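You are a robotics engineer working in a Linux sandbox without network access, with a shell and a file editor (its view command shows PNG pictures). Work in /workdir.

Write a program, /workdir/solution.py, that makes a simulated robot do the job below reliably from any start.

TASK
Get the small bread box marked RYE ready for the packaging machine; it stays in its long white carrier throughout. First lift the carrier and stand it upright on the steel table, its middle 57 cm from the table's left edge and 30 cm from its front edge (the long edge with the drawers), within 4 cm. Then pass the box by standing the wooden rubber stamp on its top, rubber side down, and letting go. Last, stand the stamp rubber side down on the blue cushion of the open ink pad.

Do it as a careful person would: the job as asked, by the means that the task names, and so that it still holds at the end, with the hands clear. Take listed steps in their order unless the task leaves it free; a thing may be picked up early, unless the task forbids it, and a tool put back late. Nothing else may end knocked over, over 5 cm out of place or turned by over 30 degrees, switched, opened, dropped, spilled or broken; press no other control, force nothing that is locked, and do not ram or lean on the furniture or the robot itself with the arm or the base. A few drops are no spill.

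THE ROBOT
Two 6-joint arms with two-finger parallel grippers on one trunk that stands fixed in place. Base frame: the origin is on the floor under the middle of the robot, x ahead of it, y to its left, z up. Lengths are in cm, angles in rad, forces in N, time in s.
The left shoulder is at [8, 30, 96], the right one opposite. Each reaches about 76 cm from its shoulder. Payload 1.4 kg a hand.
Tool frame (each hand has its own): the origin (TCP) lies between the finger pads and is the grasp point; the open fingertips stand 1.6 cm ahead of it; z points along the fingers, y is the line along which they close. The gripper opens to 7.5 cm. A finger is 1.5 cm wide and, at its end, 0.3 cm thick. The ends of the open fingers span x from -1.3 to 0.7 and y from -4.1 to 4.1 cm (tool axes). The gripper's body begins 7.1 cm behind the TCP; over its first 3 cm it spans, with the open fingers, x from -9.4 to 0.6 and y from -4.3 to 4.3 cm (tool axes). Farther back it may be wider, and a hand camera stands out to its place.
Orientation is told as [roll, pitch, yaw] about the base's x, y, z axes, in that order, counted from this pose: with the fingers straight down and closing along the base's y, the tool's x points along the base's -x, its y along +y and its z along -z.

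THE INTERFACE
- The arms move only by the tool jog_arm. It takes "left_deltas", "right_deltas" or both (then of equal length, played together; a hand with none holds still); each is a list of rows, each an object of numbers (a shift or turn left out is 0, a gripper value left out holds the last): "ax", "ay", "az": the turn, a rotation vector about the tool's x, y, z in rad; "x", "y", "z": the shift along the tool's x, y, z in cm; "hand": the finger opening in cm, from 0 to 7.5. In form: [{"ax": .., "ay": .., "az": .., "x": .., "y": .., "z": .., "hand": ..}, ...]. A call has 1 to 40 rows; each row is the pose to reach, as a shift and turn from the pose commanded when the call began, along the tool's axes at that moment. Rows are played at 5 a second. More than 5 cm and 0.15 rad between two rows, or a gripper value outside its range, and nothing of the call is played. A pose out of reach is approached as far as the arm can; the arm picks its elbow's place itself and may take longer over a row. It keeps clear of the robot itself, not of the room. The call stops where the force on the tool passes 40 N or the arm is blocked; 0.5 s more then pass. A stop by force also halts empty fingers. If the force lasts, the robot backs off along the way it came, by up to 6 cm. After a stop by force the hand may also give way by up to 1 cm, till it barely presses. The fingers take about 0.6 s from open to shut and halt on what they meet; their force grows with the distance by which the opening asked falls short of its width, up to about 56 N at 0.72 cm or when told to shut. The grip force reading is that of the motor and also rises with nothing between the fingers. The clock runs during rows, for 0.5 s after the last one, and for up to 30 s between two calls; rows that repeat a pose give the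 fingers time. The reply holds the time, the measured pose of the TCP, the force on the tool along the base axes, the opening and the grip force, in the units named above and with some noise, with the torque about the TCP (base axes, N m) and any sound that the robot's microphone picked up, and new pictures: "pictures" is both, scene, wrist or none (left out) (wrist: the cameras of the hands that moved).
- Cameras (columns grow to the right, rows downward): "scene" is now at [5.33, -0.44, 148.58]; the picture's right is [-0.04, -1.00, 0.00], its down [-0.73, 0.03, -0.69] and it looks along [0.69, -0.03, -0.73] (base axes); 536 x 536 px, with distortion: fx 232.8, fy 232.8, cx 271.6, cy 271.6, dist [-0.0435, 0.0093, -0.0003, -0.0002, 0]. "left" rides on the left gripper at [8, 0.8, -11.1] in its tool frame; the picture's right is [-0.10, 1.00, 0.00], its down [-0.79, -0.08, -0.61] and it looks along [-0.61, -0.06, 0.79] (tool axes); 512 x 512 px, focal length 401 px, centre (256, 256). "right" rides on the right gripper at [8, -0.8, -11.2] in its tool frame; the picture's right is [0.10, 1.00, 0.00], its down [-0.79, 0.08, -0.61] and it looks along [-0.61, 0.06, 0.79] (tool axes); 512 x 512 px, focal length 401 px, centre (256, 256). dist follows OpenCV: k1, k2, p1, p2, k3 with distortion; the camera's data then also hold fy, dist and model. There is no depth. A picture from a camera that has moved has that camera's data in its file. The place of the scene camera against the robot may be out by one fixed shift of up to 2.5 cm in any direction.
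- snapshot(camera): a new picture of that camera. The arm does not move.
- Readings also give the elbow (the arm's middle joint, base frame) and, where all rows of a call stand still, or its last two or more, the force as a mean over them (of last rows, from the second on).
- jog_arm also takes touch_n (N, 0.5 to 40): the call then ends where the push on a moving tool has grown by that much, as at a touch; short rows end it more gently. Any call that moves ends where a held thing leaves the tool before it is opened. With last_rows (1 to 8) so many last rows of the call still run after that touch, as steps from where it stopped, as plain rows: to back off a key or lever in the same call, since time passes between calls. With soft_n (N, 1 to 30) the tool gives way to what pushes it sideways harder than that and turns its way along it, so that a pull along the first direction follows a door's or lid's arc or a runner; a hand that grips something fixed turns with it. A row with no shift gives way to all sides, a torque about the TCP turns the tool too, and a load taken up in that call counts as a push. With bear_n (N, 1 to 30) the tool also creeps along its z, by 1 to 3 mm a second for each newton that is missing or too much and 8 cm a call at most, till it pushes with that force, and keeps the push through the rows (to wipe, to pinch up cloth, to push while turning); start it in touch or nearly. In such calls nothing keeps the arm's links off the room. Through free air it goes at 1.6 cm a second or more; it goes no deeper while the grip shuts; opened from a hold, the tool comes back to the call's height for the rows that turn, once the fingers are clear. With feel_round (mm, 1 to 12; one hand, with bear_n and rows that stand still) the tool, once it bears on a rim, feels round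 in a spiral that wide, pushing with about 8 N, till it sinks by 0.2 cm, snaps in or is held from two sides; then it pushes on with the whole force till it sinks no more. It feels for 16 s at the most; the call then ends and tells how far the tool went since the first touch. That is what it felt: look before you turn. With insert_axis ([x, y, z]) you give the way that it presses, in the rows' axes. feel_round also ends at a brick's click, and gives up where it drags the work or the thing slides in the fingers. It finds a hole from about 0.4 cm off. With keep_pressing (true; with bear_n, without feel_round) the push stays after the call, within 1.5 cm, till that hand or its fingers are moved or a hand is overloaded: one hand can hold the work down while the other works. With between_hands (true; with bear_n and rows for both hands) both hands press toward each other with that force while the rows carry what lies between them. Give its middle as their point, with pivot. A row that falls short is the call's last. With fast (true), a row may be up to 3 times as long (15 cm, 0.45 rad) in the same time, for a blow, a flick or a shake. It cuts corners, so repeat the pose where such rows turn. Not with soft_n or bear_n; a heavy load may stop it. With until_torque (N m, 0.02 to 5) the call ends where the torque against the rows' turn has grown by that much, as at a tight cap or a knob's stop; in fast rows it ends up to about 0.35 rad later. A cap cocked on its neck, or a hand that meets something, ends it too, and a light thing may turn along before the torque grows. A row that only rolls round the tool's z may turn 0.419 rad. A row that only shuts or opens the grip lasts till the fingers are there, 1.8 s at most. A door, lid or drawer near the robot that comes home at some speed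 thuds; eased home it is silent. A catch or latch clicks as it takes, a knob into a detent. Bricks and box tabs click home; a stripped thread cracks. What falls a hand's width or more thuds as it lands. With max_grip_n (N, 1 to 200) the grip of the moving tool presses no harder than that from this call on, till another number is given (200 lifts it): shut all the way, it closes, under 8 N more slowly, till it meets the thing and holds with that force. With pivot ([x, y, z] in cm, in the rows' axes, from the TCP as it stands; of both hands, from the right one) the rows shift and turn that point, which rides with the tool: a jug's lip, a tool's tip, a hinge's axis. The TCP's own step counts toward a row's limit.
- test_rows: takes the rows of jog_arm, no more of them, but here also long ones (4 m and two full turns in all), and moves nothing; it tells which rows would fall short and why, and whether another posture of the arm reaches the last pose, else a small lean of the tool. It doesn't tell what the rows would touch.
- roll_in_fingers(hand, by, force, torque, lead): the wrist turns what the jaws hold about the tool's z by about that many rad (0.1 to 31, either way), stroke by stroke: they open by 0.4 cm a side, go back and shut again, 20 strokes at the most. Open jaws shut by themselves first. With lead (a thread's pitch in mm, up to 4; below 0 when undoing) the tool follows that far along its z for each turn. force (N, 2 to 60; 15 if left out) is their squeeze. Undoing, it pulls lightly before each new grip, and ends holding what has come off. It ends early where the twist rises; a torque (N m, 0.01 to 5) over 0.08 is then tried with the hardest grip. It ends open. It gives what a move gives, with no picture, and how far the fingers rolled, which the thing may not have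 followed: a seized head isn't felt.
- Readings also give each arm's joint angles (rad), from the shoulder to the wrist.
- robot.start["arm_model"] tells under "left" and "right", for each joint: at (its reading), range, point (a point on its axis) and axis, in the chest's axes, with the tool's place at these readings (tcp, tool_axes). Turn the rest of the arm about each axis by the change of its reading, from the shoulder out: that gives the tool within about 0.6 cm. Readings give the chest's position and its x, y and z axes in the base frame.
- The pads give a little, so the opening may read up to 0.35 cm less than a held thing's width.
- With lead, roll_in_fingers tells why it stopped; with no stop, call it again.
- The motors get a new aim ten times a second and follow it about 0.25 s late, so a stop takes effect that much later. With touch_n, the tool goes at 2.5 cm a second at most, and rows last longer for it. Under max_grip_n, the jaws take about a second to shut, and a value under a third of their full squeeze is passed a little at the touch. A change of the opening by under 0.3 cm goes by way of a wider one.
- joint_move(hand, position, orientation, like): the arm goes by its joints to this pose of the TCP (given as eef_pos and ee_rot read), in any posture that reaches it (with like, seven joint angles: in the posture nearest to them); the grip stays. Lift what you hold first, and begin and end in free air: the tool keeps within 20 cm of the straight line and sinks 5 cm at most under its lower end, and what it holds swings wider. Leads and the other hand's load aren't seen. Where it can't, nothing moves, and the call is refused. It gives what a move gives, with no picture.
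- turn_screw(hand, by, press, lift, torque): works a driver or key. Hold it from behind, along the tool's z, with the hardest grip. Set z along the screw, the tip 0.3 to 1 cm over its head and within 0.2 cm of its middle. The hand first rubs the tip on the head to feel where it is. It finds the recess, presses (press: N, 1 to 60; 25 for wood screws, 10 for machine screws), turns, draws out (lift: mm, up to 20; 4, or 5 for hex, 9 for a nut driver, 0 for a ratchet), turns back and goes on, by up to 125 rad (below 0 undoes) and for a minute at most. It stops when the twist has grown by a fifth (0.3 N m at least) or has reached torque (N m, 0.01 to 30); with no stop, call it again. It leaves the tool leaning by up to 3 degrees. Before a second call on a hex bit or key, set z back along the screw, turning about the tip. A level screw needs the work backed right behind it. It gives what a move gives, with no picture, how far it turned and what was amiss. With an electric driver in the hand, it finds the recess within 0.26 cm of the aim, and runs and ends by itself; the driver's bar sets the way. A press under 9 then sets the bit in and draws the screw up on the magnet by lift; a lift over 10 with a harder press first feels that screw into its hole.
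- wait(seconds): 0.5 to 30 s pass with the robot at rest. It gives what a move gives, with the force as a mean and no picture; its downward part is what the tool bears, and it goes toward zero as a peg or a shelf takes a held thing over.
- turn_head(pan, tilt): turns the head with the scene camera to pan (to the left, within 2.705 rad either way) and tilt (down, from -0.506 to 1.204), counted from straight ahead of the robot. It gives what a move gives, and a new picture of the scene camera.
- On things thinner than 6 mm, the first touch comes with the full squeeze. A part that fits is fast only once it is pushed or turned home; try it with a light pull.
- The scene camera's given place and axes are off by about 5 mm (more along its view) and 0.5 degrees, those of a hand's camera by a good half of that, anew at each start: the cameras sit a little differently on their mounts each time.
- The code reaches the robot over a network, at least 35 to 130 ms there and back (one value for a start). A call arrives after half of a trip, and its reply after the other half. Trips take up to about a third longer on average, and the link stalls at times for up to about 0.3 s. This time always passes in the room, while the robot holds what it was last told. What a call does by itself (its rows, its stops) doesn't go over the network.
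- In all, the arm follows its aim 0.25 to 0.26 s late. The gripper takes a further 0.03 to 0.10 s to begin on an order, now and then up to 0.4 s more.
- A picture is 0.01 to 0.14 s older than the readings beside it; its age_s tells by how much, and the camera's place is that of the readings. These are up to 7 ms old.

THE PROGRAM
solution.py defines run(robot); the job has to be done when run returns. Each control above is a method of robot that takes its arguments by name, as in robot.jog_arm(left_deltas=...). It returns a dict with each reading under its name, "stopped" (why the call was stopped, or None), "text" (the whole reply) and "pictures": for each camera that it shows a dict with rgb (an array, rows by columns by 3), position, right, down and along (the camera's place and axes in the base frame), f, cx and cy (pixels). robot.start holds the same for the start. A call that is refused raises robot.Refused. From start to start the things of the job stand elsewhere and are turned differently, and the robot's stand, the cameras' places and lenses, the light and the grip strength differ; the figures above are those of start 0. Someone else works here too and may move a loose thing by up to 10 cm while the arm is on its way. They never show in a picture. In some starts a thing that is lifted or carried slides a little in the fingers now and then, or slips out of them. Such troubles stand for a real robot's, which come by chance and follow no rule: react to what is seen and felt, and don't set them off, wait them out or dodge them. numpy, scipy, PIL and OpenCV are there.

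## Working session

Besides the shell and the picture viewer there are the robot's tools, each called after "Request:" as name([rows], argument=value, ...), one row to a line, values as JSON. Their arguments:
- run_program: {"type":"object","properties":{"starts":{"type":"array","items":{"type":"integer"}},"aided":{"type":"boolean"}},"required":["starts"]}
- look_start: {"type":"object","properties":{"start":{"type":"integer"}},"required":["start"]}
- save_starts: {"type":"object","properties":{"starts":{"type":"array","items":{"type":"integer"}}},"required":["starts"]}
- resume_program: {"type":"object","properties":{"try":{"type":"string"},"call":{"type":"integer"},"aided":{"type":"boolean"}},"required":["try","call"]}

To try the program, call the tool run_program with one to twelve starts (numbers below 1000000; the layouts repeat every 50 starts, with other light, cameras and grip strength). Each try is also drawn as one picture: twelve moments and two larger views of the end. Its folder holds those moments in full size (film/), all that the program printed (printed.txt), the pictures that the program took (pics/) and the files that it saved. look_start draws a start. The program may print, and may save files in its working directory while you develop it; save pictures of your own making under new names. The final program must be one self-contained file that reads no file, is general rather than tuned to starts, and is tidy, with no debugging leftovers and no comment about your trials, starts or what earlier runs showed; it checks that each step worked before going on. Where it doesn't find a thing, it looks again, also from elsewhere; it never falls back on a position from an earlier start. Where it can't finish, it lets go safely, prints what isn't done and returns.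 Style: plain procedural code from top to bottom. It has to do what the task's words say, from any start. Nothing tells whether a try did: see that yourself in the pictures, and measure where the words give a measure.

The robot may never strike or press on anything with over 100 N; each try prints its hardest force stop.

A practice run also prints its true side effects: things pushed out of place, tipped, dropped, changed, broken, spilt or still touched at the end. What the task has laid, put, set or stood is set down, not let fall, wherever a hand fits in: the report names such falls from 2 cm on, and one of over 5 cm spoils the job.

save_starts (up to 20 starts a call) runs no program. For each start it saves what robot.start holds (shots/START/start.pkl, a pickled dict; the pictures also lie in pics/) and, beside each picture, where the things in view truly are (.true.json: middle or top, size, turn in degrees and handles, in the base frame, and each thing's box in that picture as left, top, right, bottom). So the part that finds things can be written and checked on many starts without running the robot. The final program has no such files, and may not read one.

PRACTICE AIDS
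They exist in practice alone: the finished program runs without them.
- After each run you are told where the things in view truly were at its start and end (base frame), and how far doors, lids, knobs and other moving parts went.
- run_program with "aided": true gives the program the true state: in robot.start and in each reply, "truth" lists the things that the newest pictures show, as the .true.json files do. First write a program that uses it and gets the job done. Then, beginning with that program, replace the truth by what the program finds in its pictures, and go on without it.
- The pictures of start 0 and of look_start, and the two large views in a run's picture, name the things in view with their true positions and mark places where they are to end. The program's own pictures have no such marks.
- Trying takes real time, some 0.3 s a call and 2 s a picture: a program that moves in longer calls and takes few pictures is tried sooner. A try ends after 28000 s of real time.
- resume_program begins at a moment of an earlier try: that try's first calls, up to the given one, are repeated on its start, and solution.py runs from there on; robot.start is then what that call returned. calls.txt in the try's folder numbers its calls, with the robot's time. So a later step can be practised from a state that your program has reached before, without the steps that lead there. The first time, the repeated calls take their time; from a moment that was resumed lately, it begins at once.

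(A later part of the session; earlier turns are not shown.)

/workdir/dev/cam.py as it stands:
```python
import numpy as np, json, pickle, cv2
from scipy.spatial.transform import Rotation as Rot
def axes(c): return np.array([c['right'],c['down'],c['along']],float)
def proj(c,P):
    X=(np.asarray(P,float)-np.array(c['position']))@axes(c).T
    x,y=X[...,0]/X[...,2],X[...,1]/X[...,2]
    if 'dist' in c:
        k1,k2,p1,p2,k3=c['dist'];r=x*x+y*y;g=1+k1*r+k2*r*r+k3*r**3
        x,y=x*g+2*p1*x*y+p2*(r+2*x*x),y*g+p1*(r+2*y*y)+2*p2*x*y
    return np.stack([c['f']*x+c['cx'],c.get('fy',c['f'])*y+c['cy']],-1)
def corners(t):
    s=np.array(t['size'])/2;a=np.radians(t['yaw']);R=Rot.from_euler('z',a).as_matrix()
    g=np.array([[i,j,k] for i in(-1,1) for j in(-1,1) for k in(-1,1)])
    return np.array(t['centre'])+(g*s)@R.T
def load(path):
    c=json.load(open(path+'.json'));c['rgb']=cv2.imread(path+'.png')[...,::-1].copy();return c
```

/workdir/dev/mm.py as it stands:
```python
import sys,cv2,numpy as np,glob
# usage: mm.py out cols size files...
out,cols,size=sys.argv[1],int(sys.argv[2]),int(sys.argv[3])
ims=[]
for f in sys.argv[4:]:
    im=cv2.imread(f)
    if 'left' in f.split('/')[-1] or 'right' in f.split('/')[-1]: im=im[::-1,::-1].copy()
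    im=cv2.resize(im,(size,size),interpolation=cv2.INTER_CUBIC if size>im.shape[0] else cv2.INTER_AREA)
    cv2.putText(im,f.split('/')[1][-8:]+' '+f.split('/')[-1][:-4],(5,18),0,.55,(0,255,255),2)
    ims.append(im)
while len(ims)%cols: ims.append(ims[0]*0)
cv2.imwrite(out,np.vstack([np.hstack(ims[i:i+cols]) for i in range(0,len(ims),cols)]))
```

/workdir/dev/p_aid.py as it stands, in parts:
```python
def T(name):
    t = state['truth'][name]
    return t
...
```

Request:
run_program(starts=[3,4], aided=true)

```text
start 3: the program ran to its end; ended at 128 s after 84 calls; force stops 0; side effects: none; picture: runs/008_start3/film.png
truly, at the start (base frame, cm): walled loaf carrier middle [44.6, -10.1, 92.9], turned 0.0 degrees; buffer table top [75.0, -24.0, 86.0], turned -90.0 degrees; rubber stamp middle [40.4, 27.9, 89.9], turned 102.0 degrees; small rye bread box middle [45.1, -10.0, 92.0], turned -90.0 degrees; ink pad top [60.2, 29.2, 87.4], turned 96.0 degrees; supply drawer middle [52.5, -59.0, 74.3], slid to 0.0 (shut 0.0, open 36.0); ink pad middle [56.6, 28.8, 86.8], turned 96.0 degrees; tool drawer middle [52.5, 11.0, 74.3], slid to 0.0 (shut 0.0, open 36.0); bread block middle [75.0, -45.0, 91.9]; small white bread box middle [72.1, 31.0, 91.5], turned -92.0 degrees; writing pad middle [75.0, -65.0, 86.4], turned -94.0 degrees
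truly, at the end (base frame, cm): walled loaf carrier middle [66.0, -10.3, 92.9], turned 0.0 degrees; buffer table top [75.0, -24.0, 86.0], turned -90.0 degrees; rubber stamp middle [60.7, 29.3, 91.3], turned 96.0 degrees; small rye bread box middle [66.5, -10.2, 92.0], turned -90.0 degrees; ink pad top [60.2, 29.2, 87.4], turned 96.0 degrees; supply drawer middle [52.5, -59.0, 74.3], slid to 0.0 (shut 0.0, open 36.0); ink pad middle [56.6, 28.8, 86.8], turned 96.0 degrees
truly, parts that move: supply drawer slides from 0 (shut) to 360 (open) mm: 0 at the start, 0 to 0 on the way, 0 at the end; tool drawer slides from 0 (shut) to 360 (open) mm: 0 at the start, 0 to 0 on the way, 0 at the end; feed pusher slides from 0 (shut) to 1280 (open) mm: 0 at the start, 0 to 0 on the way, 0 at the end
1 snapshot {'camera': 'right'}
   TEXT taken
      rubber stamp [47.8, 11.4, 89.9] 89.0 0 [86.0, 93.8]
  #62 right [41.56, 6.86, 93.32] dip 36 hd 45 F [3.8, 4.9, 0.1] w 7.50/0 t 94
      rubber stamp [47.8, 11.4, 89.9] 89.0 0 [86.0, 93.8]
  #63 right [41.69, 6.98, 108.71] dip 35 hd 45 F [-5.4, -6.7, -4.5] w 7.50/0 t 96
  #64 right [27.95, -47.52, 109.72] dip 36 hd -25 F [0.3, 4.3, -5.3] w 7.50/0 t 100
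  #65 snapshot {'camera': 'scene'}
   TEXT taken
  #66 left [38.72, 13.54, 108.7] dip 36 hd -13 F [-3.2, 4.3, -4.5] w 7.48/0 t 103
  #67 left [40.05, 12.89, 95.24] dip 35 hd -13 F [0.3, -1.9, 2.7] w 7.48/0 t 105
      rubber stamp [47.8, 11.4, 89.9] 89.0 0 [86.0, 93.8]
  #68 left [47.46, 11.19, 92.15] dip 36 hd -13 F [-4.5, 1.2, 0.1] w 7.48/0 t 107
  #69 left [47.61, 11.34, 92.08] dip 36 hd -13 F [-4.2, 0.9, 0.0] w 7.48/0 t 108
  #70 snapshot {'camera': 'left'}
   TEXT taken
  #71 left [47.92, 11.26, 92.36] dip 35 hd -13 F [-3.2, 1.0, 0.6] w 3.00/25 t 111
      rubber stamp [47.7, 11.0, 89.9] 89.0 0 [86.0, 93.8]
  #72 left [46.6, 11.58, 94.66] dip 36 hd -13 F [0.1, 1.1, -4.6] w 3.00/26 t 112
      rubber stamp [46.4, 11.6, 92.1] 89.0 1 [88.2, 96.1]
  #73 left [54.38, 35.74, 95.56] dip 35 hd -6 F [-6.4, -1.4, -1.8] w 3.00/26 t 115
      rubber stamp [54.1, 35.6, 92.9] 96.0 1 [88.9, 96.8]
  #74 left [58.66, 29.53, 96.76] dip 35 hd -6 F [-9.0, -0.2, -2.4] w 3.00/26 t 117
      rubber stamp [58.4, 29.5, 94.1] 96.0 1 [90.2, 98.1]
  #75 left [59.48, 29.3, 94.66] dip 36 hd -6 F [-9.0, 1.1, -0.3] w 3.00/26 t 118
  #76 left [60.49, 29.49, 95.16] dip 35 hd -6 F [-9.3, -0.9, -2.0] w 3.00/26 t 119
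  #77 left [60.92, 29.47, 93.94] dip 35 hd -6 F [-1.7, 0.3, 2.0] w 3.00/26 t 120
      rubber stamp [60.7, 29.3, 91.3] 96.0 1 [87.4, 95.3]
  #78 left [60.91, 29.37, 93.98] dip 35 hd -6 F [3.5, 0.7, 1.2] w 3.00/26 t 121
  #79 left [60.9, 29.43, 93.94] dip 35 hd -6 F [4.7, 0.5, 1.2] w 7.50/0 t 122
  #80 snapshot {'camera': 'left'}
   TEXT taken
      rubber stamp [60.7, 29.3, 91.3] 96.0 0 [87.4, 95.2]
  #81 left [53.07, 30.43, 96.42] dip 34 hd -5 F [5.6, -1.2, 0.9] w 7.50/0 t 124
      rubber stamp [60.7, 29.3, 91.3] 96.0 0 [87.4, 95.2]
  #82 left [52.64, 30.4, 109.11] dip 35 hd -5 F [-4.6, -1.7, -3.7] w 7.50/0 t 126
  #83 left [27.84, 48.22, 110.45] dip 35 hd 25 F [2.2, 0.0, 1.3] w 7.50/0 t 128
  #84 snapshot {'camera': 'scene'}
   TEXT taken
      rubber stamp [60.7, 29.3, 91.3] 96.0 0 [87.4, 95.2]
{'name': 'ink pad', 'top': [60.2, 29.2, 87.4], 'size': [9.6, 5.8], 'yaw': 96.0}

start 4: the program ran to its end; ended at 171 s after 111 calls; force stops 0; side effects: carrier was dragged, not carried; picture: runs/008_start4/film.png
truly, at the start (base frame, cm): walled loaf carrier middle [49.5, -4.2, 92.9], turned 0.0 degrees; buffer table top [75.0, -24.0, 86.0], turned -90.0 degrees; rubber stamp middle [40.5, 27.9, 89.9], turned 60.0 degrees; small rye bread box middle [50.0, -4.1, 92.0], turned -90.0 degrees; ink pad top [71.1, 22.8, 87.4], turned 179.0 degrees; tool drawer middle [52.5, 11.0, 74.3], slid to 0.0 (shut 0.0, open 36.0); supply drawer middle [52.5, -59.0, 74.3], slid to 0.0 (shut 0.0, open 36.0); bread block middle [75.0, -45.0, 91.9]; ink pad middle [71.0, 19.2, 86.8], turned 179.0 degrees
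truly, at the end (base frame, cm): walled loaf carrier middle [56.8, -21.0, 92.9], turned -24.0 degrees; rubber stamp middle [71.5, 22.3, 91.3], turned 0.0 degrees; small rye bread box middle [57.2, -20.6, 92.0], turned -114.0 degrees; ink pad top [71.1, 22.8, 87.4], turned 179.0 degrees
truly, parts that move: tool drawer slides from 0 (shut) to 360 (open) mm: 0 at the start, 0 to 0 on the way, 0 at the end; supply drawer slides from 0 (shut) to 360 (open) mm: 0 at the start, 0 to 0 on the way, 0 at the end
t'}
   TEXT taken
      rubber stamp [47.5, 12.8, 89.9] 46.0 0 [86.0, 93.8]
  #89 right [42.29, 6.59, 95.04] dip 34 hd 45 F [4.9, 4.1, -0.6] w 7.46/0 t 137
      rubber stamp [47.5, 12.8, 89.9] 46.0 0 [86.0, 93.8]
  #90 right [42.23, 6.48, 109.16] dip 34 hd 46 F [-5.8, -6.6, -4.6] w 7.46/0 t 139
  #91 right [27.79, -47.8, 109.65] dip 36 hd -25 F [0.1, 1.8, -2.1] w 7.46/0 t 143
  #92 snapshot {'camera': 'scene'}
   TEXT taken
  #93 left [38.73, 10.12, 109.02] dip 35 hd 18 F [-3.4, 4.2, -4.6] w 7.50/0 t 146
  #94 left [39.92, 10.14, 95.32] dip 34 hd 19 F [-1.3, -1.9, 3.5] w 7.50/0 t 148
      rubber stamp [47.5, 12.8, 89.9] 46.0 0 [86.0, 93.8]
  #95 left [47.15, 12.9, 92.29] dip 35 hd 19 F [-4.2, 3.6, -0.2] w 7.50/0 t 149
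  #96 left [47.39, 12.77, 92.22] dip 35 hd 19 F [-6.6, 3.8, -0.8] w 7.50/0 t 150
  #97 snapshot {'camera': 'left'}
   TEXT taken
  #98 left [47.52, 12.7, 92.23] dip 35 hd 19 F [-1.9, 0.1, 1.5] w 2.90/28 t 153
      rubber stamp [47.4, 13.0, 89.9] 47.0 1 [86.0, 93.9]
  #99 left [46.27, 12.47, 94.68] dip 36 hd 18 F [-0.2, 1.1, -2.8] w 2.90/28 t 154
      rubber stamp [46.2, 13.0, 92.4] 47.0 1 [88.4, 96.3]
  #100 left [68.3, 30.42, 95.83] dip 35 hd -28 F [-15.1, -2.2, -3.4] w 2.88/28 t 158
      rubber stamp [67.9, 30.4, 93.4] 1.0 7 [89.2, 97.6]
  #101 left [69.92, 22.97, 97.06] dip 34 hd -29 F [-4.3, 0.3, -0.6] w 2.90/29 t 159
      rubber stamp [69.4, 23.2, 94.5] 0.0 6 [90.3, 98.6]
  #102 left [70.66, 22.57, 94.96] dip 35 hd -29 F [-10.9, 0.6, -3.5] w 2.90/28 t 160
  #103 left [71.07, 22.46, 95.06] dip 35 hd -29 F [-13.1, -0.2, -3.1] w 2.90/28 t 161
  #104 left [71.83, 22.38, 94.08] dip 33 hd -29 F [12.9, -0.2, 3.8] w 2.90/28 t 162
      rubber stamp [71.4, 22.7, 91.4] 0.0 5 [87.4, 95.4]
  #105 left [71.95, 22.37, 94.16] dip 32 hd -29 F [10.2, -0.3, 0.2] w 2.90/28 t 163
  #106 left [71.84, 22.41, 94.02] dip 33 hd -29 F [-1.0, 0.4, 0.6] w 7.48/0 t 164
  #107 snapshot {'camera': 'left'}
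   TEXT taken
      rubber stamp [71.5, 22.3, 91.3] 0.0 0 [87.4, 95.2]
  #108 left [64.75, 26.06, 95.68] dip 34 hd -29 F [5.0, -1.0, -1.8] w 7.48/0 t 166
      rubber stamp [71.5, 22.3, 91.3] 0.0 0 [87.4, 95.2]
  #109 left [63.65, 26.03, 109.07] dip 35 hd -29 F [-12.7, -0.3, -7.4] w 7.48/0 t 168
  #110 left [28.29, 48.05, 110.26] dip 35 hd 25 F [-0.4, 1.7, 0.7] w 7.48/0 t 171
  #111 snapshot {'camera': 'scene'}
   TEXT taken
      rubber stamp [71.5, 22.3, 91.3] 0.0 0 [87.4, 95.2]
{'name': 'ink pad', 'top': [71.1, 22.8, 87.4], 'size': [9.6, 5.8], 'yaw': 179.0}
```

```bash
cd /workdir; cut -c1-200 runs/008_start4/printed.txt | grep -v "rye bread" | head -130
```

```text
  #1 left [30.57, 30.2, 97.11] dip 90 hd -0 F [-2.5, 1.4, -3.4] w 7.50/0 t 1
  #1 right [39.57, -30.04, 96.88] dip 89 hd -0 F [-2.3, 0.1, -2.3] w 7.50/0 t 1
  #2 left [30.45, 30.24, 109.02] dip 35 hd 0 F [0.1, -1.2, 1.9] w 7.50/0 t 4
  #2 right [39.61, -30.05, 109.03] dip 35 hd 0 F [3.0, 0.8, 3.4] w 7.50/0 t 4
  #3 left [27.79, 47.76, 109.67] dip 36 hd 25 F [-0.3, -3.0, -2.5] w 7.50/0 t 5
  #3 right [27.93, -48.12, 109.81] dip 35 hd -26 F [0.6, 3.2, -4.2] w 7.50/0 t 5
  #4 turn_head {'pan': 0.08, 'tilt': 0.87}
      walled loaf carrier [49.5, -4.2, 92.9] 0.0 0 [86.0, 99.8]
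      rubber stamp [40.5, 27.9, 89.9] 60.0 0 [86.0, 93.8]
      ink pad [71.0, 19.2, 86.8] 179.0 0 [86.0, 87.6]
carry plan (0, 35, 30, np.float64(0.0))
  #5 left [36.1, 9.09, 100.76] dip 36 hd -0 F [-2.8, 4.4, -3.3] w 7.50/0 t 10
  #5 right [36.26, -16.91, 100.69] dip 36 hd 0 F [0.5, -1.7, 0.4] w 7.50/0 t 10
      walled loaf carrier [49.5, -4.2, 92.9] 0.0 0 [86.0, 99.8]
  #6 left [42.94, 14.34, 100.49] dip 36 hd -1 F [-7.1, 0.5, -0.6] w 7.50/0 t 11
  #6 right [43.17, -22.96, 101.26] dip 31 hd -0 F [-4.2, 0.6, -1.3] w 7.50/0 t 11
  #7 left [47.93, 14.53, 100.36] dip 32 hd 0 F [-8.7, 2.2, 2.2] w 7.48/0 t 12
  #7 right [47.17, -22.83, 99.37] dip 31 hd -0 F [-5.3, 0.2, -2.4] w 7.50/0 t 12
  #8 left [48.37, 14.5, 100.27] dip 31 hd 0 F [-2.3, -0.1, 7.3] w 7.48/0 t 13
  #8 right [47.6, -22.89, 99.83] dip 30 hd -0 F [-5.9, 0.0, -2.3] w 7.50/0 t 13
  #9 left [49.82, 13.99, 99.13] dip 26 hd 0 F [-3.8, 1.5, 8.1] w 7.48/0 t 15
  #9 right [47.98, -22.79, 96.79] dip 30 hd -0 F [-0.3, -0.3, 2.4] w 7.50/0 t 15
      walled loaf carrier [54.7, -5.5, 92.9] -15.0 0 [86.0, 99.8]
  #10 left [47.74, 14.62, 94.16] dip 35 hd -0 F [-0.4, 0.9, 0.3] w 0.00/39 t 16
  #10 right [48.02, -24.05, 96.62] dip 29 hd -5 F [-0.5, 0.9, 0.0] w 0.86/51 t 16
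      walled loaf carrier [53.3, -6.3, 92.9] -9.0 0 [86.0, 99.8]
  #11 left [49.66, 13.69, 100.98] dip 27 hd -1 F [-0.5, -0.2, -2.3] w 0.00/39 t 18
  #11 right [47.75, -24.68, 98.49] dip 31 hd -5 F [3.2, 1.3, -7.7] w 0.79/51 t 18
      walled loaf carrier [51.9, -6.7, 93.8] -7.0 2 [86.0, 101.5]
  #12 left [50.88, 13.98, 97.86] dip 21 hd 1 F [-3.4, 3.2, 9.2] w 0.00/39 t 21
  #12 right [47.43, -25.0, 96.69] dip 32 hd -6 F [-1.3, -1.3, 2.4] w 0.79/50 t 21
  #13 left [50.95, 14.16, 98.09] dip 21 hd 1 F [-2.9, 1.8, 0.9] w 0.00/39 t 22
  #13 right [47.41, -25.04, 96.69] dip 32 hd -6 F [-0.6, 0.0, 0.4] w 0.79/51 t 22
  #14 left [51.04, 14.86, 98.02] dip 21 hd 2 F [0.4, 1.5, 1.5] w 7.46/0 t 24
  #14 right [47.42, -25.05, 96.69] dip 32 hd -6 F [0.3, 0.0, 0.5] w 7.50/0 t 24
  #15 snapshot {'camera': 'scene'}
   TEXT taken
      walled loaf carrier [52.4, -10.0, 92.9] -7.0 0 [86.0, 99.8]
  #16 left [48.91, 14.4, 101.58] dip 22 hd 1 F [1.3, 0.3, -3.7] w 7.48/0 t 25
  #16 right [45.35, -25.05, 100.61] dip 33 hd -5 F [1.8, -0.8, -2.8] w 7.50/0 t 25
  #17 left [39.04, 13.95, 104.73] dip 22 hd -1 F [2.8, -4.1, 2.6] w 7.48/0 t 26
  #17 right [35.65, -24.91, 103.99] dip 32 hd -5 F [2.5, -1.4, 1.9] w 7.50/0 t 26
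  #18 left [38.73, 13.62, 108.83] dip 35 hd -2 F [-3.9, 4.0, -5.4] w 7.48/0 t 28
  #18 right [35.62, -24.86, 108.81] dip 35 hd -5 F [-2.4, -1.1, -4.7] w 7.50/0 t 28
  #19 left [28.61, 47.9, 109.17] dip 36 hd 23 F [-0.8, -3.3, -4.4] w 7.48/0 t 30
  #19 right [27.94, -47.95, 109.73] dip 35 hd -25 F [0.3, 3.5, -4.7] w 7.50/0 t 30
  #20 snapshot {'camera': 'scene'}
   TEXT taken
      walled loaf carrier [52.4, -10.0, 92.9] -7.0 0 [86.0, 99.8]
      rubber stamp [40.5, 27.9, 89.9] 60.0 0 [86.0, 93.8]
      ink pad [71.0, 19.2, 86.8] 179.0 0 [86.0, 87.6]
CARRIER OFF 13.600000000000001
  #21 left [40.37, 4.15, 100.85] dip 36 hd -9 F [-1.3, 3.0, -0.1] w 7.48/0 t 34
  #21 right [37.74, -20.97, 100.53] dip 36 hd -7 F [-5.1, -1.9, -2.0] w 7.50/0 t 34
      walled loaf carrier [52.4, -10.0, 92.9] -7.0 0 [86.0, 99.8]
  #22 left [47.94, 8.32, 100.58] dip 36 hd -10 F [-7.1, 2.3, -0.4] w 7.48/0 t 36
  #22 right [43.89, -27.73, 101.41] dip 31 hd -7 F [-2.5, -0.2, -1.6] w 7.50/0 t 36
  #23 left [52.65, 7.84, 100.49] dip 33 hd -9 F [-7.4, 2.8, 0.9] w 7.46/0 t 37
  #23 right [47.74, -28.15, 99.41] dip 31 hd -7 F [-5.1, -0.6, -0.9] w 7.50/0 t 37
  #24 left [53.38, 7.96, 100.38] dip 31 hd -10 F [-2.4, -1.3, 6.2] w 7.48/0 t 38
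  #24 right [48.29, -28.27, 99.78] dip 30 hd -7 F [-4.6, 0.7, -0.8] w 7.50/0 t 38
  #25 left [54.74, 7.61, 99.6] dip 25 hd -9 F [-4.7, 2.0, 8.4] w 7.46/0 t 39
  #25 right [48.6, -28.25, 96.74] dip 30 hd -7 F [-0.1, 1.5, 3.1] w 7.50/0 t 39
      walled loaf carrier [57.1, -11.7, 92.9] -21.0 0 [86.0, 99.8]
  #26 left [52.84, 8.0, 94.33] dip 34 hd -10 F [-1.0, -1.8, 1.1] w 0.00/39 t 41
  #26 right [48.7, -29.41, 96.77] dip 29 hd -11 F [1.3, 1.6, 0.2] w 0.86/51 t 41
      walled loaf carrier [55.9, -12.4, 92.9] -16.0 0 [86.0, 99.8]
  #27 left [54.19, 6.63, 101.05] dip 27 hd -11 F [0.4, 0.5, -3.1] w 0.00/40 t 43
  #27 right [48.37, -30.21, 98.79] dip 30 hd -12 F [0.5, 0.2, -12.6] w 0.79/51 t 43
      walled loaf carrier [54.8, -13.3, 93.8] -14.0 3 [86.0, 101.7]
  #28 left [55.55, 6.3, 99.31] dip 19 hd -11 F [-1.9, 2.4, 8.8] w 0.00/39 t 45
  #28 right [47.97, -30.65, 96.82] dip 31 hd -14 F [-0.2, -2.5, 3.9] w 0.79/51 t 45
  #29 left [55.65, 6.36, 99.6] dip 18 hd -11 F [0.5, 2.3, 0.8] w 0.00/40 t 46
  #29 right [47.95, -30.74, 96.81] dip 31 hd -14 F [-1.0, -0.4, 0.4] w 0.79/51 t 46
  #30 left [55.79, 6.7, 99.71] dip 18 hd -10 F [2.4, 0.3, 1.1] w 7.44/0 t 48
  #30 right [47.95, -30.71, 96.81] dip 31 hd -14 F [0.5, -1.1, -0.1] w 7.48/0 t 48
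  #31 snapshot {'camera': 'scene'}
   TEXT taken
      walled loaf carrier [54.6, -16.7, 92.9] -15.0 0 [86.0, 99.8]
  #32 left [53.34, 5.83, 102.89] dip 20 hd -12 F [3.1, -1.5, -0.6] w 7.46/0 t 50
  #32 right [45.99, -30.66, 100.78] dip 31 hd -14 F [0.5, -1.0, -2.1] w 7.48/0 t 50
  #33 left [43.01, 4.9, 105.56] dip 20 hd -15 F [3.0, -2.0, 3.6] w 7.46/0 t 51
  #33 right [36.3, -30.54, 104.13] dip 30 hd -14 F [2.4, -0.7, 2.4] w 7.48/0 t 51
  #34 left [42.38, 4.47, 108.74] dip 35 hd -17 F [-4.8, 5.4, -4.3] w 7.46/0 t 52
  #34 right [36.25, -30.35, 108.8] dip 35 hd -13 F [-3.0, 0.8, -3.5] w 7.48/0 t 52
  #35 left [29.34, 48.0, 109.05] dip 36 hd 22 F [0.3, -1.9, -3.9] w 7.46/0 t 56
  #35 right [27.97, -47.92, 109.82] dip 35 hd -25 F [0.3, 2.7, -3.2] w 7.48/0 t 56
  #36 snapshot {'camera': 'scene'}
   TEXT taken
      walled loaf carrier [54.4, -16.7, 92.9] -14.0 0 [86.0, 99.8]
      rubber stamp [40.5, 27.9, 89.9] 60.0 0 [86.0, 93.8]
      ink pad [71.0, 19.2, 86.8] 179.0 0 [86.0, 87.6]
CARRIER OFF 13.39589489358587
  #37 left [43.79, -1.39, 100.73] dip 36 hd -16 F [-4.4, 5.3, -2.6] w 7.46/0 t 60
  #37 right [38.6, -25.64, 101.03] dip 35 hd -14 F [-1.4, -1.8, 0.2] w 7.48/0 t 60
      walled loaf carrier [54.4, -16.7, 92.9] -14.0 0 [86.0, 99.8]
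  #38 left [51.96, 1.56, 100.58] dip 36 hd -17 F [-4.5, 1.3, 0.6] w 7.46/1 t 61
  #38 right [43.76, -33.17, 101.37] dip 30 hd -14 F [-1.0, 1.3, 0.2] w 7.48/0 t 61
  #39 left [56.29, 0.51, 100.5] dip 33 hd -17 F [-8.5, 5.7, 2.3] w 7.46/0 t 62
  #39 right [47.61, -34.15, 99.38] dip 31 hd -14 F [-3.9, 0.8, -0.6] w 7.48/0 t 62
  #40 left [57.52, -0.19, 100.13] dip 28 hd -17 F [-1.7, 1.9, 8.4] w 7.44/0 t 64
  #40 right [48.11, -34.18, 96.56] dip 29 hd -14 F [0.6, 0.5, 1.1] w 7.48/0 t 64
      walled loaf carrier [58.2, -18.7, 92.9] -26.0 0 [86.0, 99.8]
  #41 left [56.08, 0.13, 95.35] dip 35 hd -18 F [0.3, -1.2, 2.8] w 0.00/40 t 66
  #41 right [48.12, -35.02, 96.42] dip 29 hd -18 F [2.8, 2.6, 0.8] w 0.88/51 t 66
      walled loaf carrier [57.3, -19.0, 92.9] -23.0 0 [86.0, 99.8]
  #42 left [55.74, -1.45, 99.61] dip 33 hd -20 F [3.4, -1.3, -2.7] w 0.00/40 t 68
  #42 right [47.52, -35.91, 98.31] dip 30 hd -20 F [1.7, 1.0, -10.9] w 0.81/51 t 68
      walled loaf carrier [56.8, -20.4, 93.8] -24.0 3 [86.0, 101.6]
  #43 left [54.71, -2.62, 95.68] dip 33 hd -23 F [-7.1, 4.2, 0.1] w 0.00/39 t 70
  #43 right [47.16, -36.47, 96.47] dip 30 hd -23 F [1.3, -0.1, 3.7] w 0.79/50 t 70
  #44 left [53.71, -3.94, 95.52] dip 33 hd -25 F [3.6, -2.8, 1.3] w 0.00/40 t 71
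  #44 right [47.1, -36.58, 96.48] dip 30 hd -23 F [-0.1, -0.2, 1.2] w 0.79/51 t 71
  #45 left [53.6, -3.94, 95.28] dip 33 hd -25 F [1.1, -2.2, 0.6] w 7.50/0 t 73
  #45 right [47.1, -36.56, 96.48] dip 30 hd -23 F [-0.2, -1.0, 0.8] w 7.50/0 t 73
  #46 snapshot {'camera': 'scene'}
   TEXT taken
      walled loaf carrier [56.8, -21.0, 92.9] -24.0 0 [86.0, 99.8]
  #47 left [51.5, -3.99, 98.73] dip 34 hd -25 F [0.7, 0.0, -3.4] w 7.50/0 t 75
  #47 right [45.13, -36.46, 100.44] dip 31 hd -23 F [0.4, -0.5, -2.3] w 7.50/0 t 75
  #48 left [41.58, -4.29, 101.69] dip 34 hd -26 F [6.0, -5.1, 1.4] w 7.50/0 t 76
  #48 right [35.54, -36.38, 103.94] dip 29 hd -23 F [2.3, 1.5, 1.7] w 7.50/0 t 76
  #49 left [41.38, -4.15, 109.16] dip 35 hd -26 F [-6.3, 7.3, -4.5] w 7.50/0 t 77
  #49 right [35.52, -36.23, 108.76] dip 35 hd -22 F [-0.5, 1.6, -4.2] w 7.50/0 t 77
  #50 left [27.86, 47.75, 109.47] dip 36 hd 25 F [-2.5, -1.1, -4.3] w 7.50/0 t 81
  #50 right [28.07, -47.96, 109.81] dip 35 hd -25 F [0.3, 4.0, -5.2] w 7.50/0 t 81
  #51 snapshot {'camera': 'scene'}
   TEXT taken
      walled loaf carrier [56.8, -21.0, 92.9] -24.0 0 [86.0, 99.8]
      rubber stamp [40.5, 27.9, 89.9] 60.0 0 [86.0, 93.8]
```

```bash
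cd /workdir; ls runs/008_start4/pics/*.png | head -20; python3 dev/mm.py dev/m.png 3 500 $(ls runs/008_start4/pics/*.png | sed -n 5,13p)
```

```text
runs/008_start4/pics/000_left.png
runs/008_start4/pics/000_right.png
runs/008_start4/pics/000_scene.png
runs/008_start4/pics/005_scene.png
runs/008_start4/pics/006_left.png
runs/008_start4/pics/006_right.png
runs/008_start4/pics/006_scene.png
runs/008_start4/pics/010_left.png
runs/008_start4/pics/010_right.png
runs/008_start4/pics/010_scene.png
runs/008_start4/pics/011_scene.png
runs/008_start4/pics/012_left.png
runs/008_start4/pics/012_right.png
runs/008_start4/pics/012_scene.png
runs/008_start4/pics/017_scene.png
runs/008_start4/pics/023_scene.png
runs/008_start4/pics/024_left.png
runs/008_start4/pics/024_right.png
runs/008_start4/pics/024_scene.png
runs/008_start4/pics/028_left.png
```

View /workdir/dev/m.png

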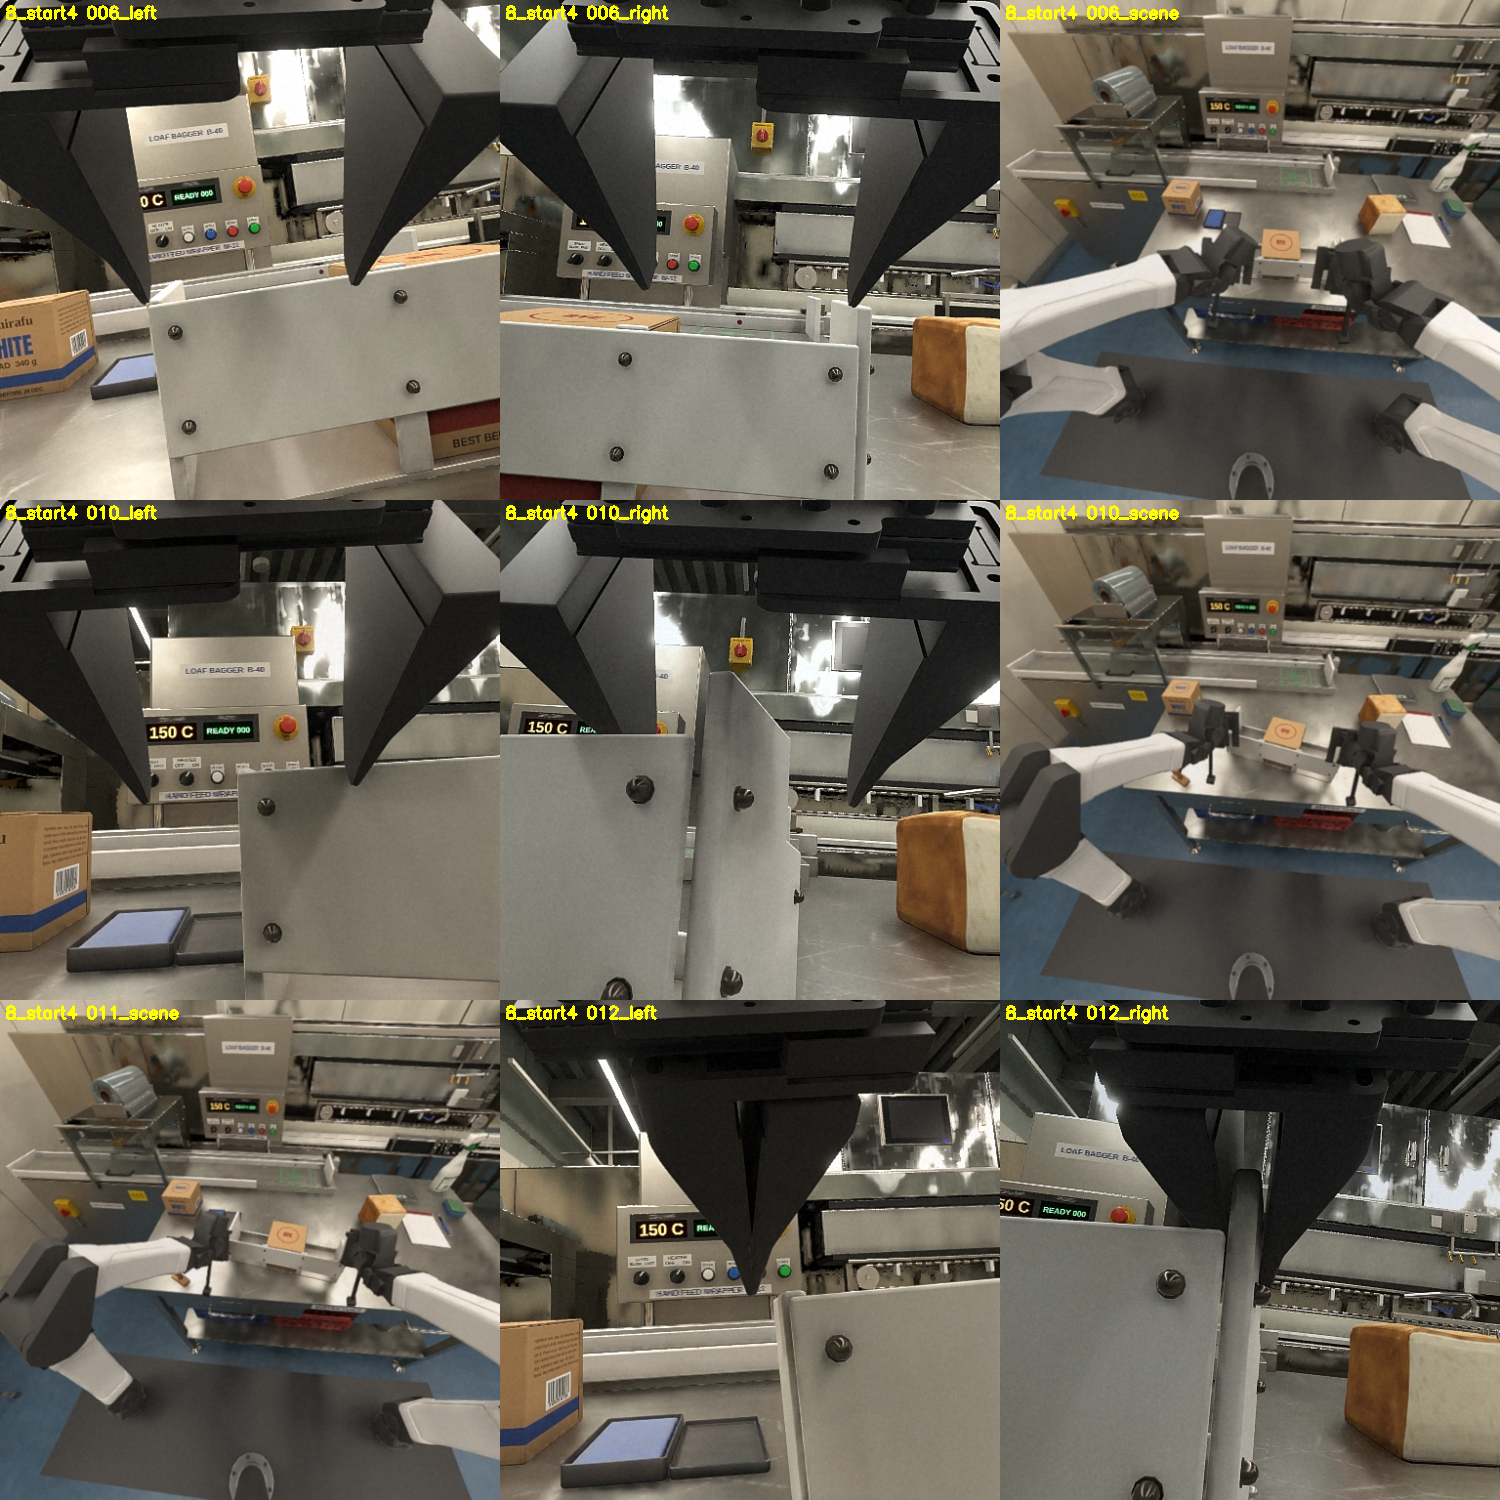

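```bash
cd /workdir; cat > dev/pnp1.py <<'E'
import sys; sys.path.insert(0,'dev')
from cam import *
from scipy.optimize import least_squares
def blobs(rgb,guess):
    g=cv2.cvtColor(rgb,cv2.COLOR_RGB2GRAY).astype(float);out=[]
    for u,v in guess:
        u,v=int(u),int(v);p=g[v-16:v+17,u-16:u+17];m=(p<.62*np.median(p)).astype(np.uint8)
        n,l,st,c=cv2.connectedComponentsWithStats(m);k=1+np.argmin(np.hypot(*(c[1:]-16).T)-st[1:,4]*.05)
        out.append([st[k,0]+st[k,2]/2-.5+u-16,st[k,1]+st[k,3]/2-.5+v-16])
    return np.array(out)
def go(path,guess,P,C,yaw=0):
    c=load(path);uv=blobs(c['rgb'],511-np.array(guess)*1.024)
    W=np.array(P)@Rot.from_euler('z',yaw,degrees=True).as_matrix().T+C
    A=axes(c);p0=np.array(c['position'])
    def f(x):
        d=dict(c);B=A@Rot.from_rotvec(x[3:]).as_matrix().T;d.update(position=p0+x[:3],right=B[0],down=B[1],along=B[2]);return (proj(d,W)-uv).ravel()
    r=least_squares(f,np.zeros(6));print(path,c['f'],np.round(p0,2),'shift',r.x[:3].round(2),'rot',np.degrees(r.x[3:]).round(1),'res',r.fun.round(1))
    tcp=A.T@np.array([0,0,13.7]);print('  shift at tcp',(r.x[:3]+Rot.from_rotvec(r.x[3:]).apply(tcp)-tcp).round(2))
B=lambda ys:[[-6.7,y,z] for y in ys for z in (10.33,5.46)]
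go('runs/008_start4/pics/006_left',[(175,332),(188,427),(401,297),(413,386)],B([18.06,6.19]),[49.5,-4.2,86])
go('runs/008_start4/pics/006_right',[(125,358),(116,454),(335,374),(331,471)],B([-5.93,-17.03]),[49.5,-4.2,86])
E
python3 dev/pnp1.py
```

```text
runs/008_start4/pics/006_left 400.9 [ 22.39   9.95 100.79] shift [ 0.55  1.09 -0.26] rot [ 3.7  3.5 -0.6] res [ 0.2  0.1 -0.3 -0.1 -0.   0.1  0.2 -0.2]
  shift at tcp [ 0.54  0.95 -1.15]
runs/008_start4/pics/006_right 400.9 [ 22.52 -17.71 100.69] shift [-0.61  0.49  0.29] rot [ 1.3 -2.2 -1.3] res [ 0.1  0.1 -0.2 -0.2 -0.2  0.2  0.3 -0.1]
  shift at tcp [-0.62  0.16  0.83]
```

```bash
cd /workdir; ls runs/008_start3/pics/*.png | xargs -n1 basename | grep -v scene | tr '\n' ' '; P=runs/008_start3/pics; python3 dev/mm.py dev/m.png 4 400 $(ls $P/*.png | grep -v scene | tail -n +19 | awk 'NR%2==1' | head -16)
```

```text
000_left.png 000_right.png 006_left.png 006_right.png 010_left.png 010_right.png 012_left.png 012_right.png 013_left.png 013_right.png 014_left.png 014_right.png 015_left.png 015_right.png 016_left.png 016_right.png 017_left.png 017_right.png 030_right.png 035_right.png 036_right.png 037_right.png 038_right.png 039_right.png 040_right.png 041_right.png 044_right.png 047_right.png 048_right.png 049_right.png 051_right.png 052_right.png 053_right.png 054_right.png 055_right.png 056_right.png 061_right.png 064_right.png 065_right.png 071_left.png 074_left.png 075_left.png 076_left.png 077_left.png 078_left.png 081_left.png 084_left.png 085_left.png 
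```

View /workdir/dev/m.png

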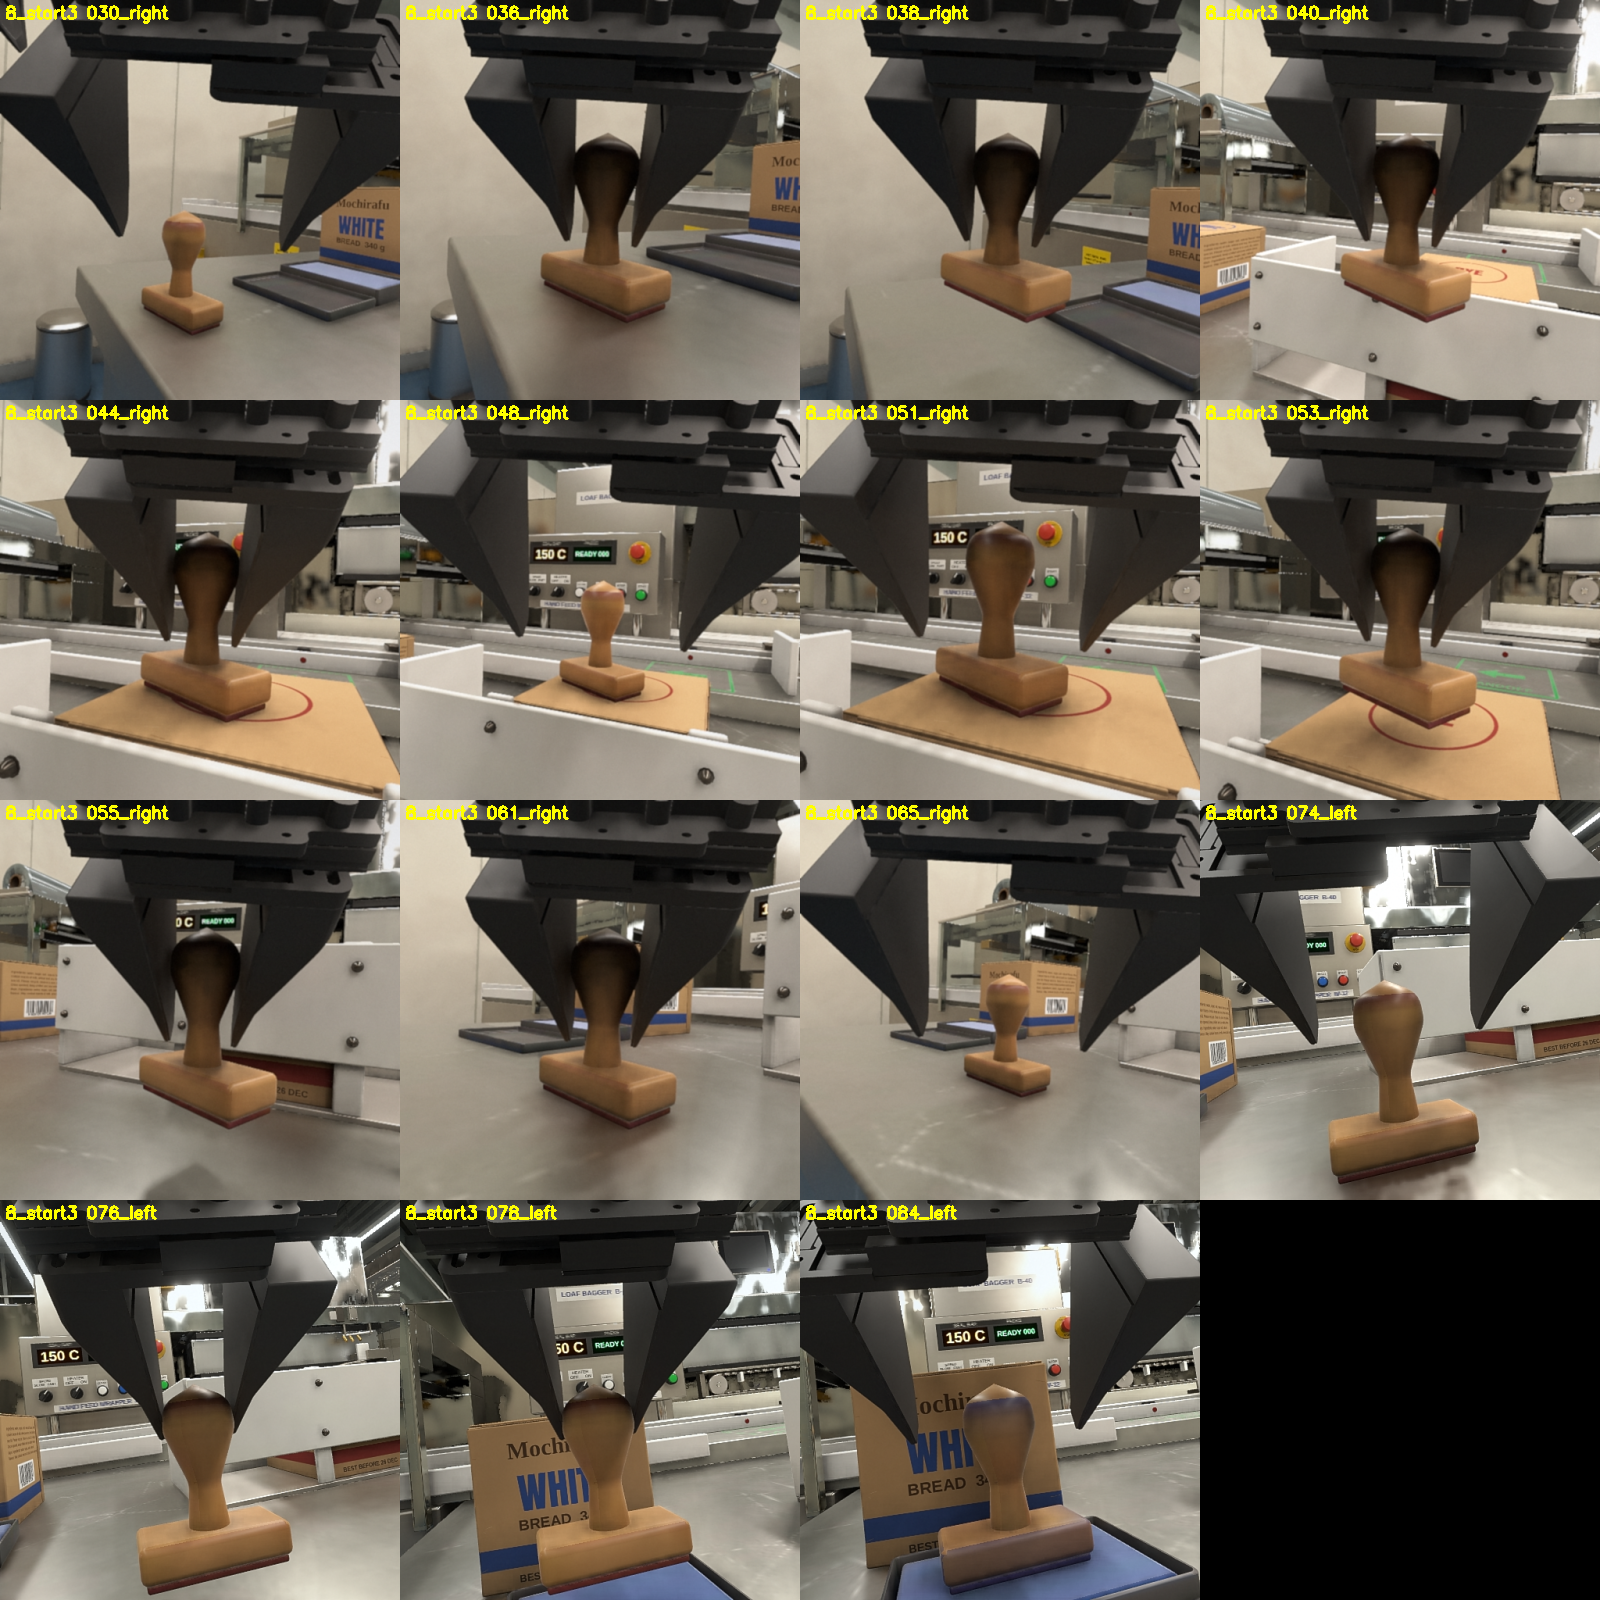

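```bash
cd /workdir; python3 - <<'E'
import cv2,numpy as np
a=cv2.imread('runs/008_start3/pics/074_left.png')[::-1,::-1][220:505,140:380]
b=cv2.imread('runs/008_start3/pics/051_right.png')[::-1,::-1][140:425,140:380]
o=[]
for im,(y0,x0) in ((a,(220,140)),(b,(140,140))):
    z=cv2.resize(im,None,fx=3,fy=3,interpolation=cv2.INTER_CUBIC)
    for y in range(y0,y0+285,20): cv2.putText(z,str(y),(0,(y-y0)*3+6),0,.4,(0,255,255),1); cv2.line(z,(30,(y-y0)*3+1),(45,(y-y0)*3+1),(0,255,255),1)
    for x in range(x0,x0+240,20): cv2.putText(z,str(x),((x-x0)*3-10,12),0,.4,(0,255,255),1); cv2.line(z,((x-x0)*3+1,15),((x-x0)*3+1,25),(0,255,255),1)
    o.append(z)
cv2.imwrite('dev/z.png',np.hstack(o))
import pickle
s=pickle.load(open('shots/0/start.pkl','rb'))
print([j['range'] for j in s['arm_model']['left']['joints']] if 'joints' in s['arm_model']['left'] else s['arm_model']['left'])
print(s['pictures']['left'].keys(), s['pictures']['scene'].keys())
E
```

```text
{'at': [0.00017, 0.46653, 0.0, 1.627, 1.04755, 1.57813, -0.00506], 'range': [[-2.58309, 3.01942], [-1.53589, 2.05949], [0.0, 0.0], [0.03491, 3.05433], [-1.53589, 1.53589], [0.03491, 3.10669], [-2.05949, 2.05949]], 'point': [[6.0, 30.0, -4.09], [8.0, 30.0, 0.0], [8.0, 30.0, 0.0], [19.87, 29.99, 23.58], [44.1, 29.99, 16.55], [48.05, 29.99, 9.15], [44.1, 30.02, 5.62]], 'axis': [[0.0, 0.0, -1.0], [0.0002, 1.0, 0.0], [0.0, 0.0, 0.0], [0.0002, 1.0, 0.0], [0.0002, 1.0, 0.0], [1.0, -0.0002, 0.0006], [-0.0006, -0.0073, 1.0]], 'slides': [False, False, False, False, False, False, False], 'tcp': [39.71, 30.14, -7.48], 'tool_axes': [[-1.0, 0.0053, -0.0006], [0.0053, 1.0, 0.0073], [0.0006, 0.0073, -1.0]]}
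dict_keys(['position', 'right', 'down', 'along', 'f', 'cx', 'cy', 'age_s', 'rgb']) dict_keys(['position', 'right', 'down', 'along', 'f', 'cx', 'cy', 'fy', 'dist', 'model', 'age_s', 'rgb'])
```

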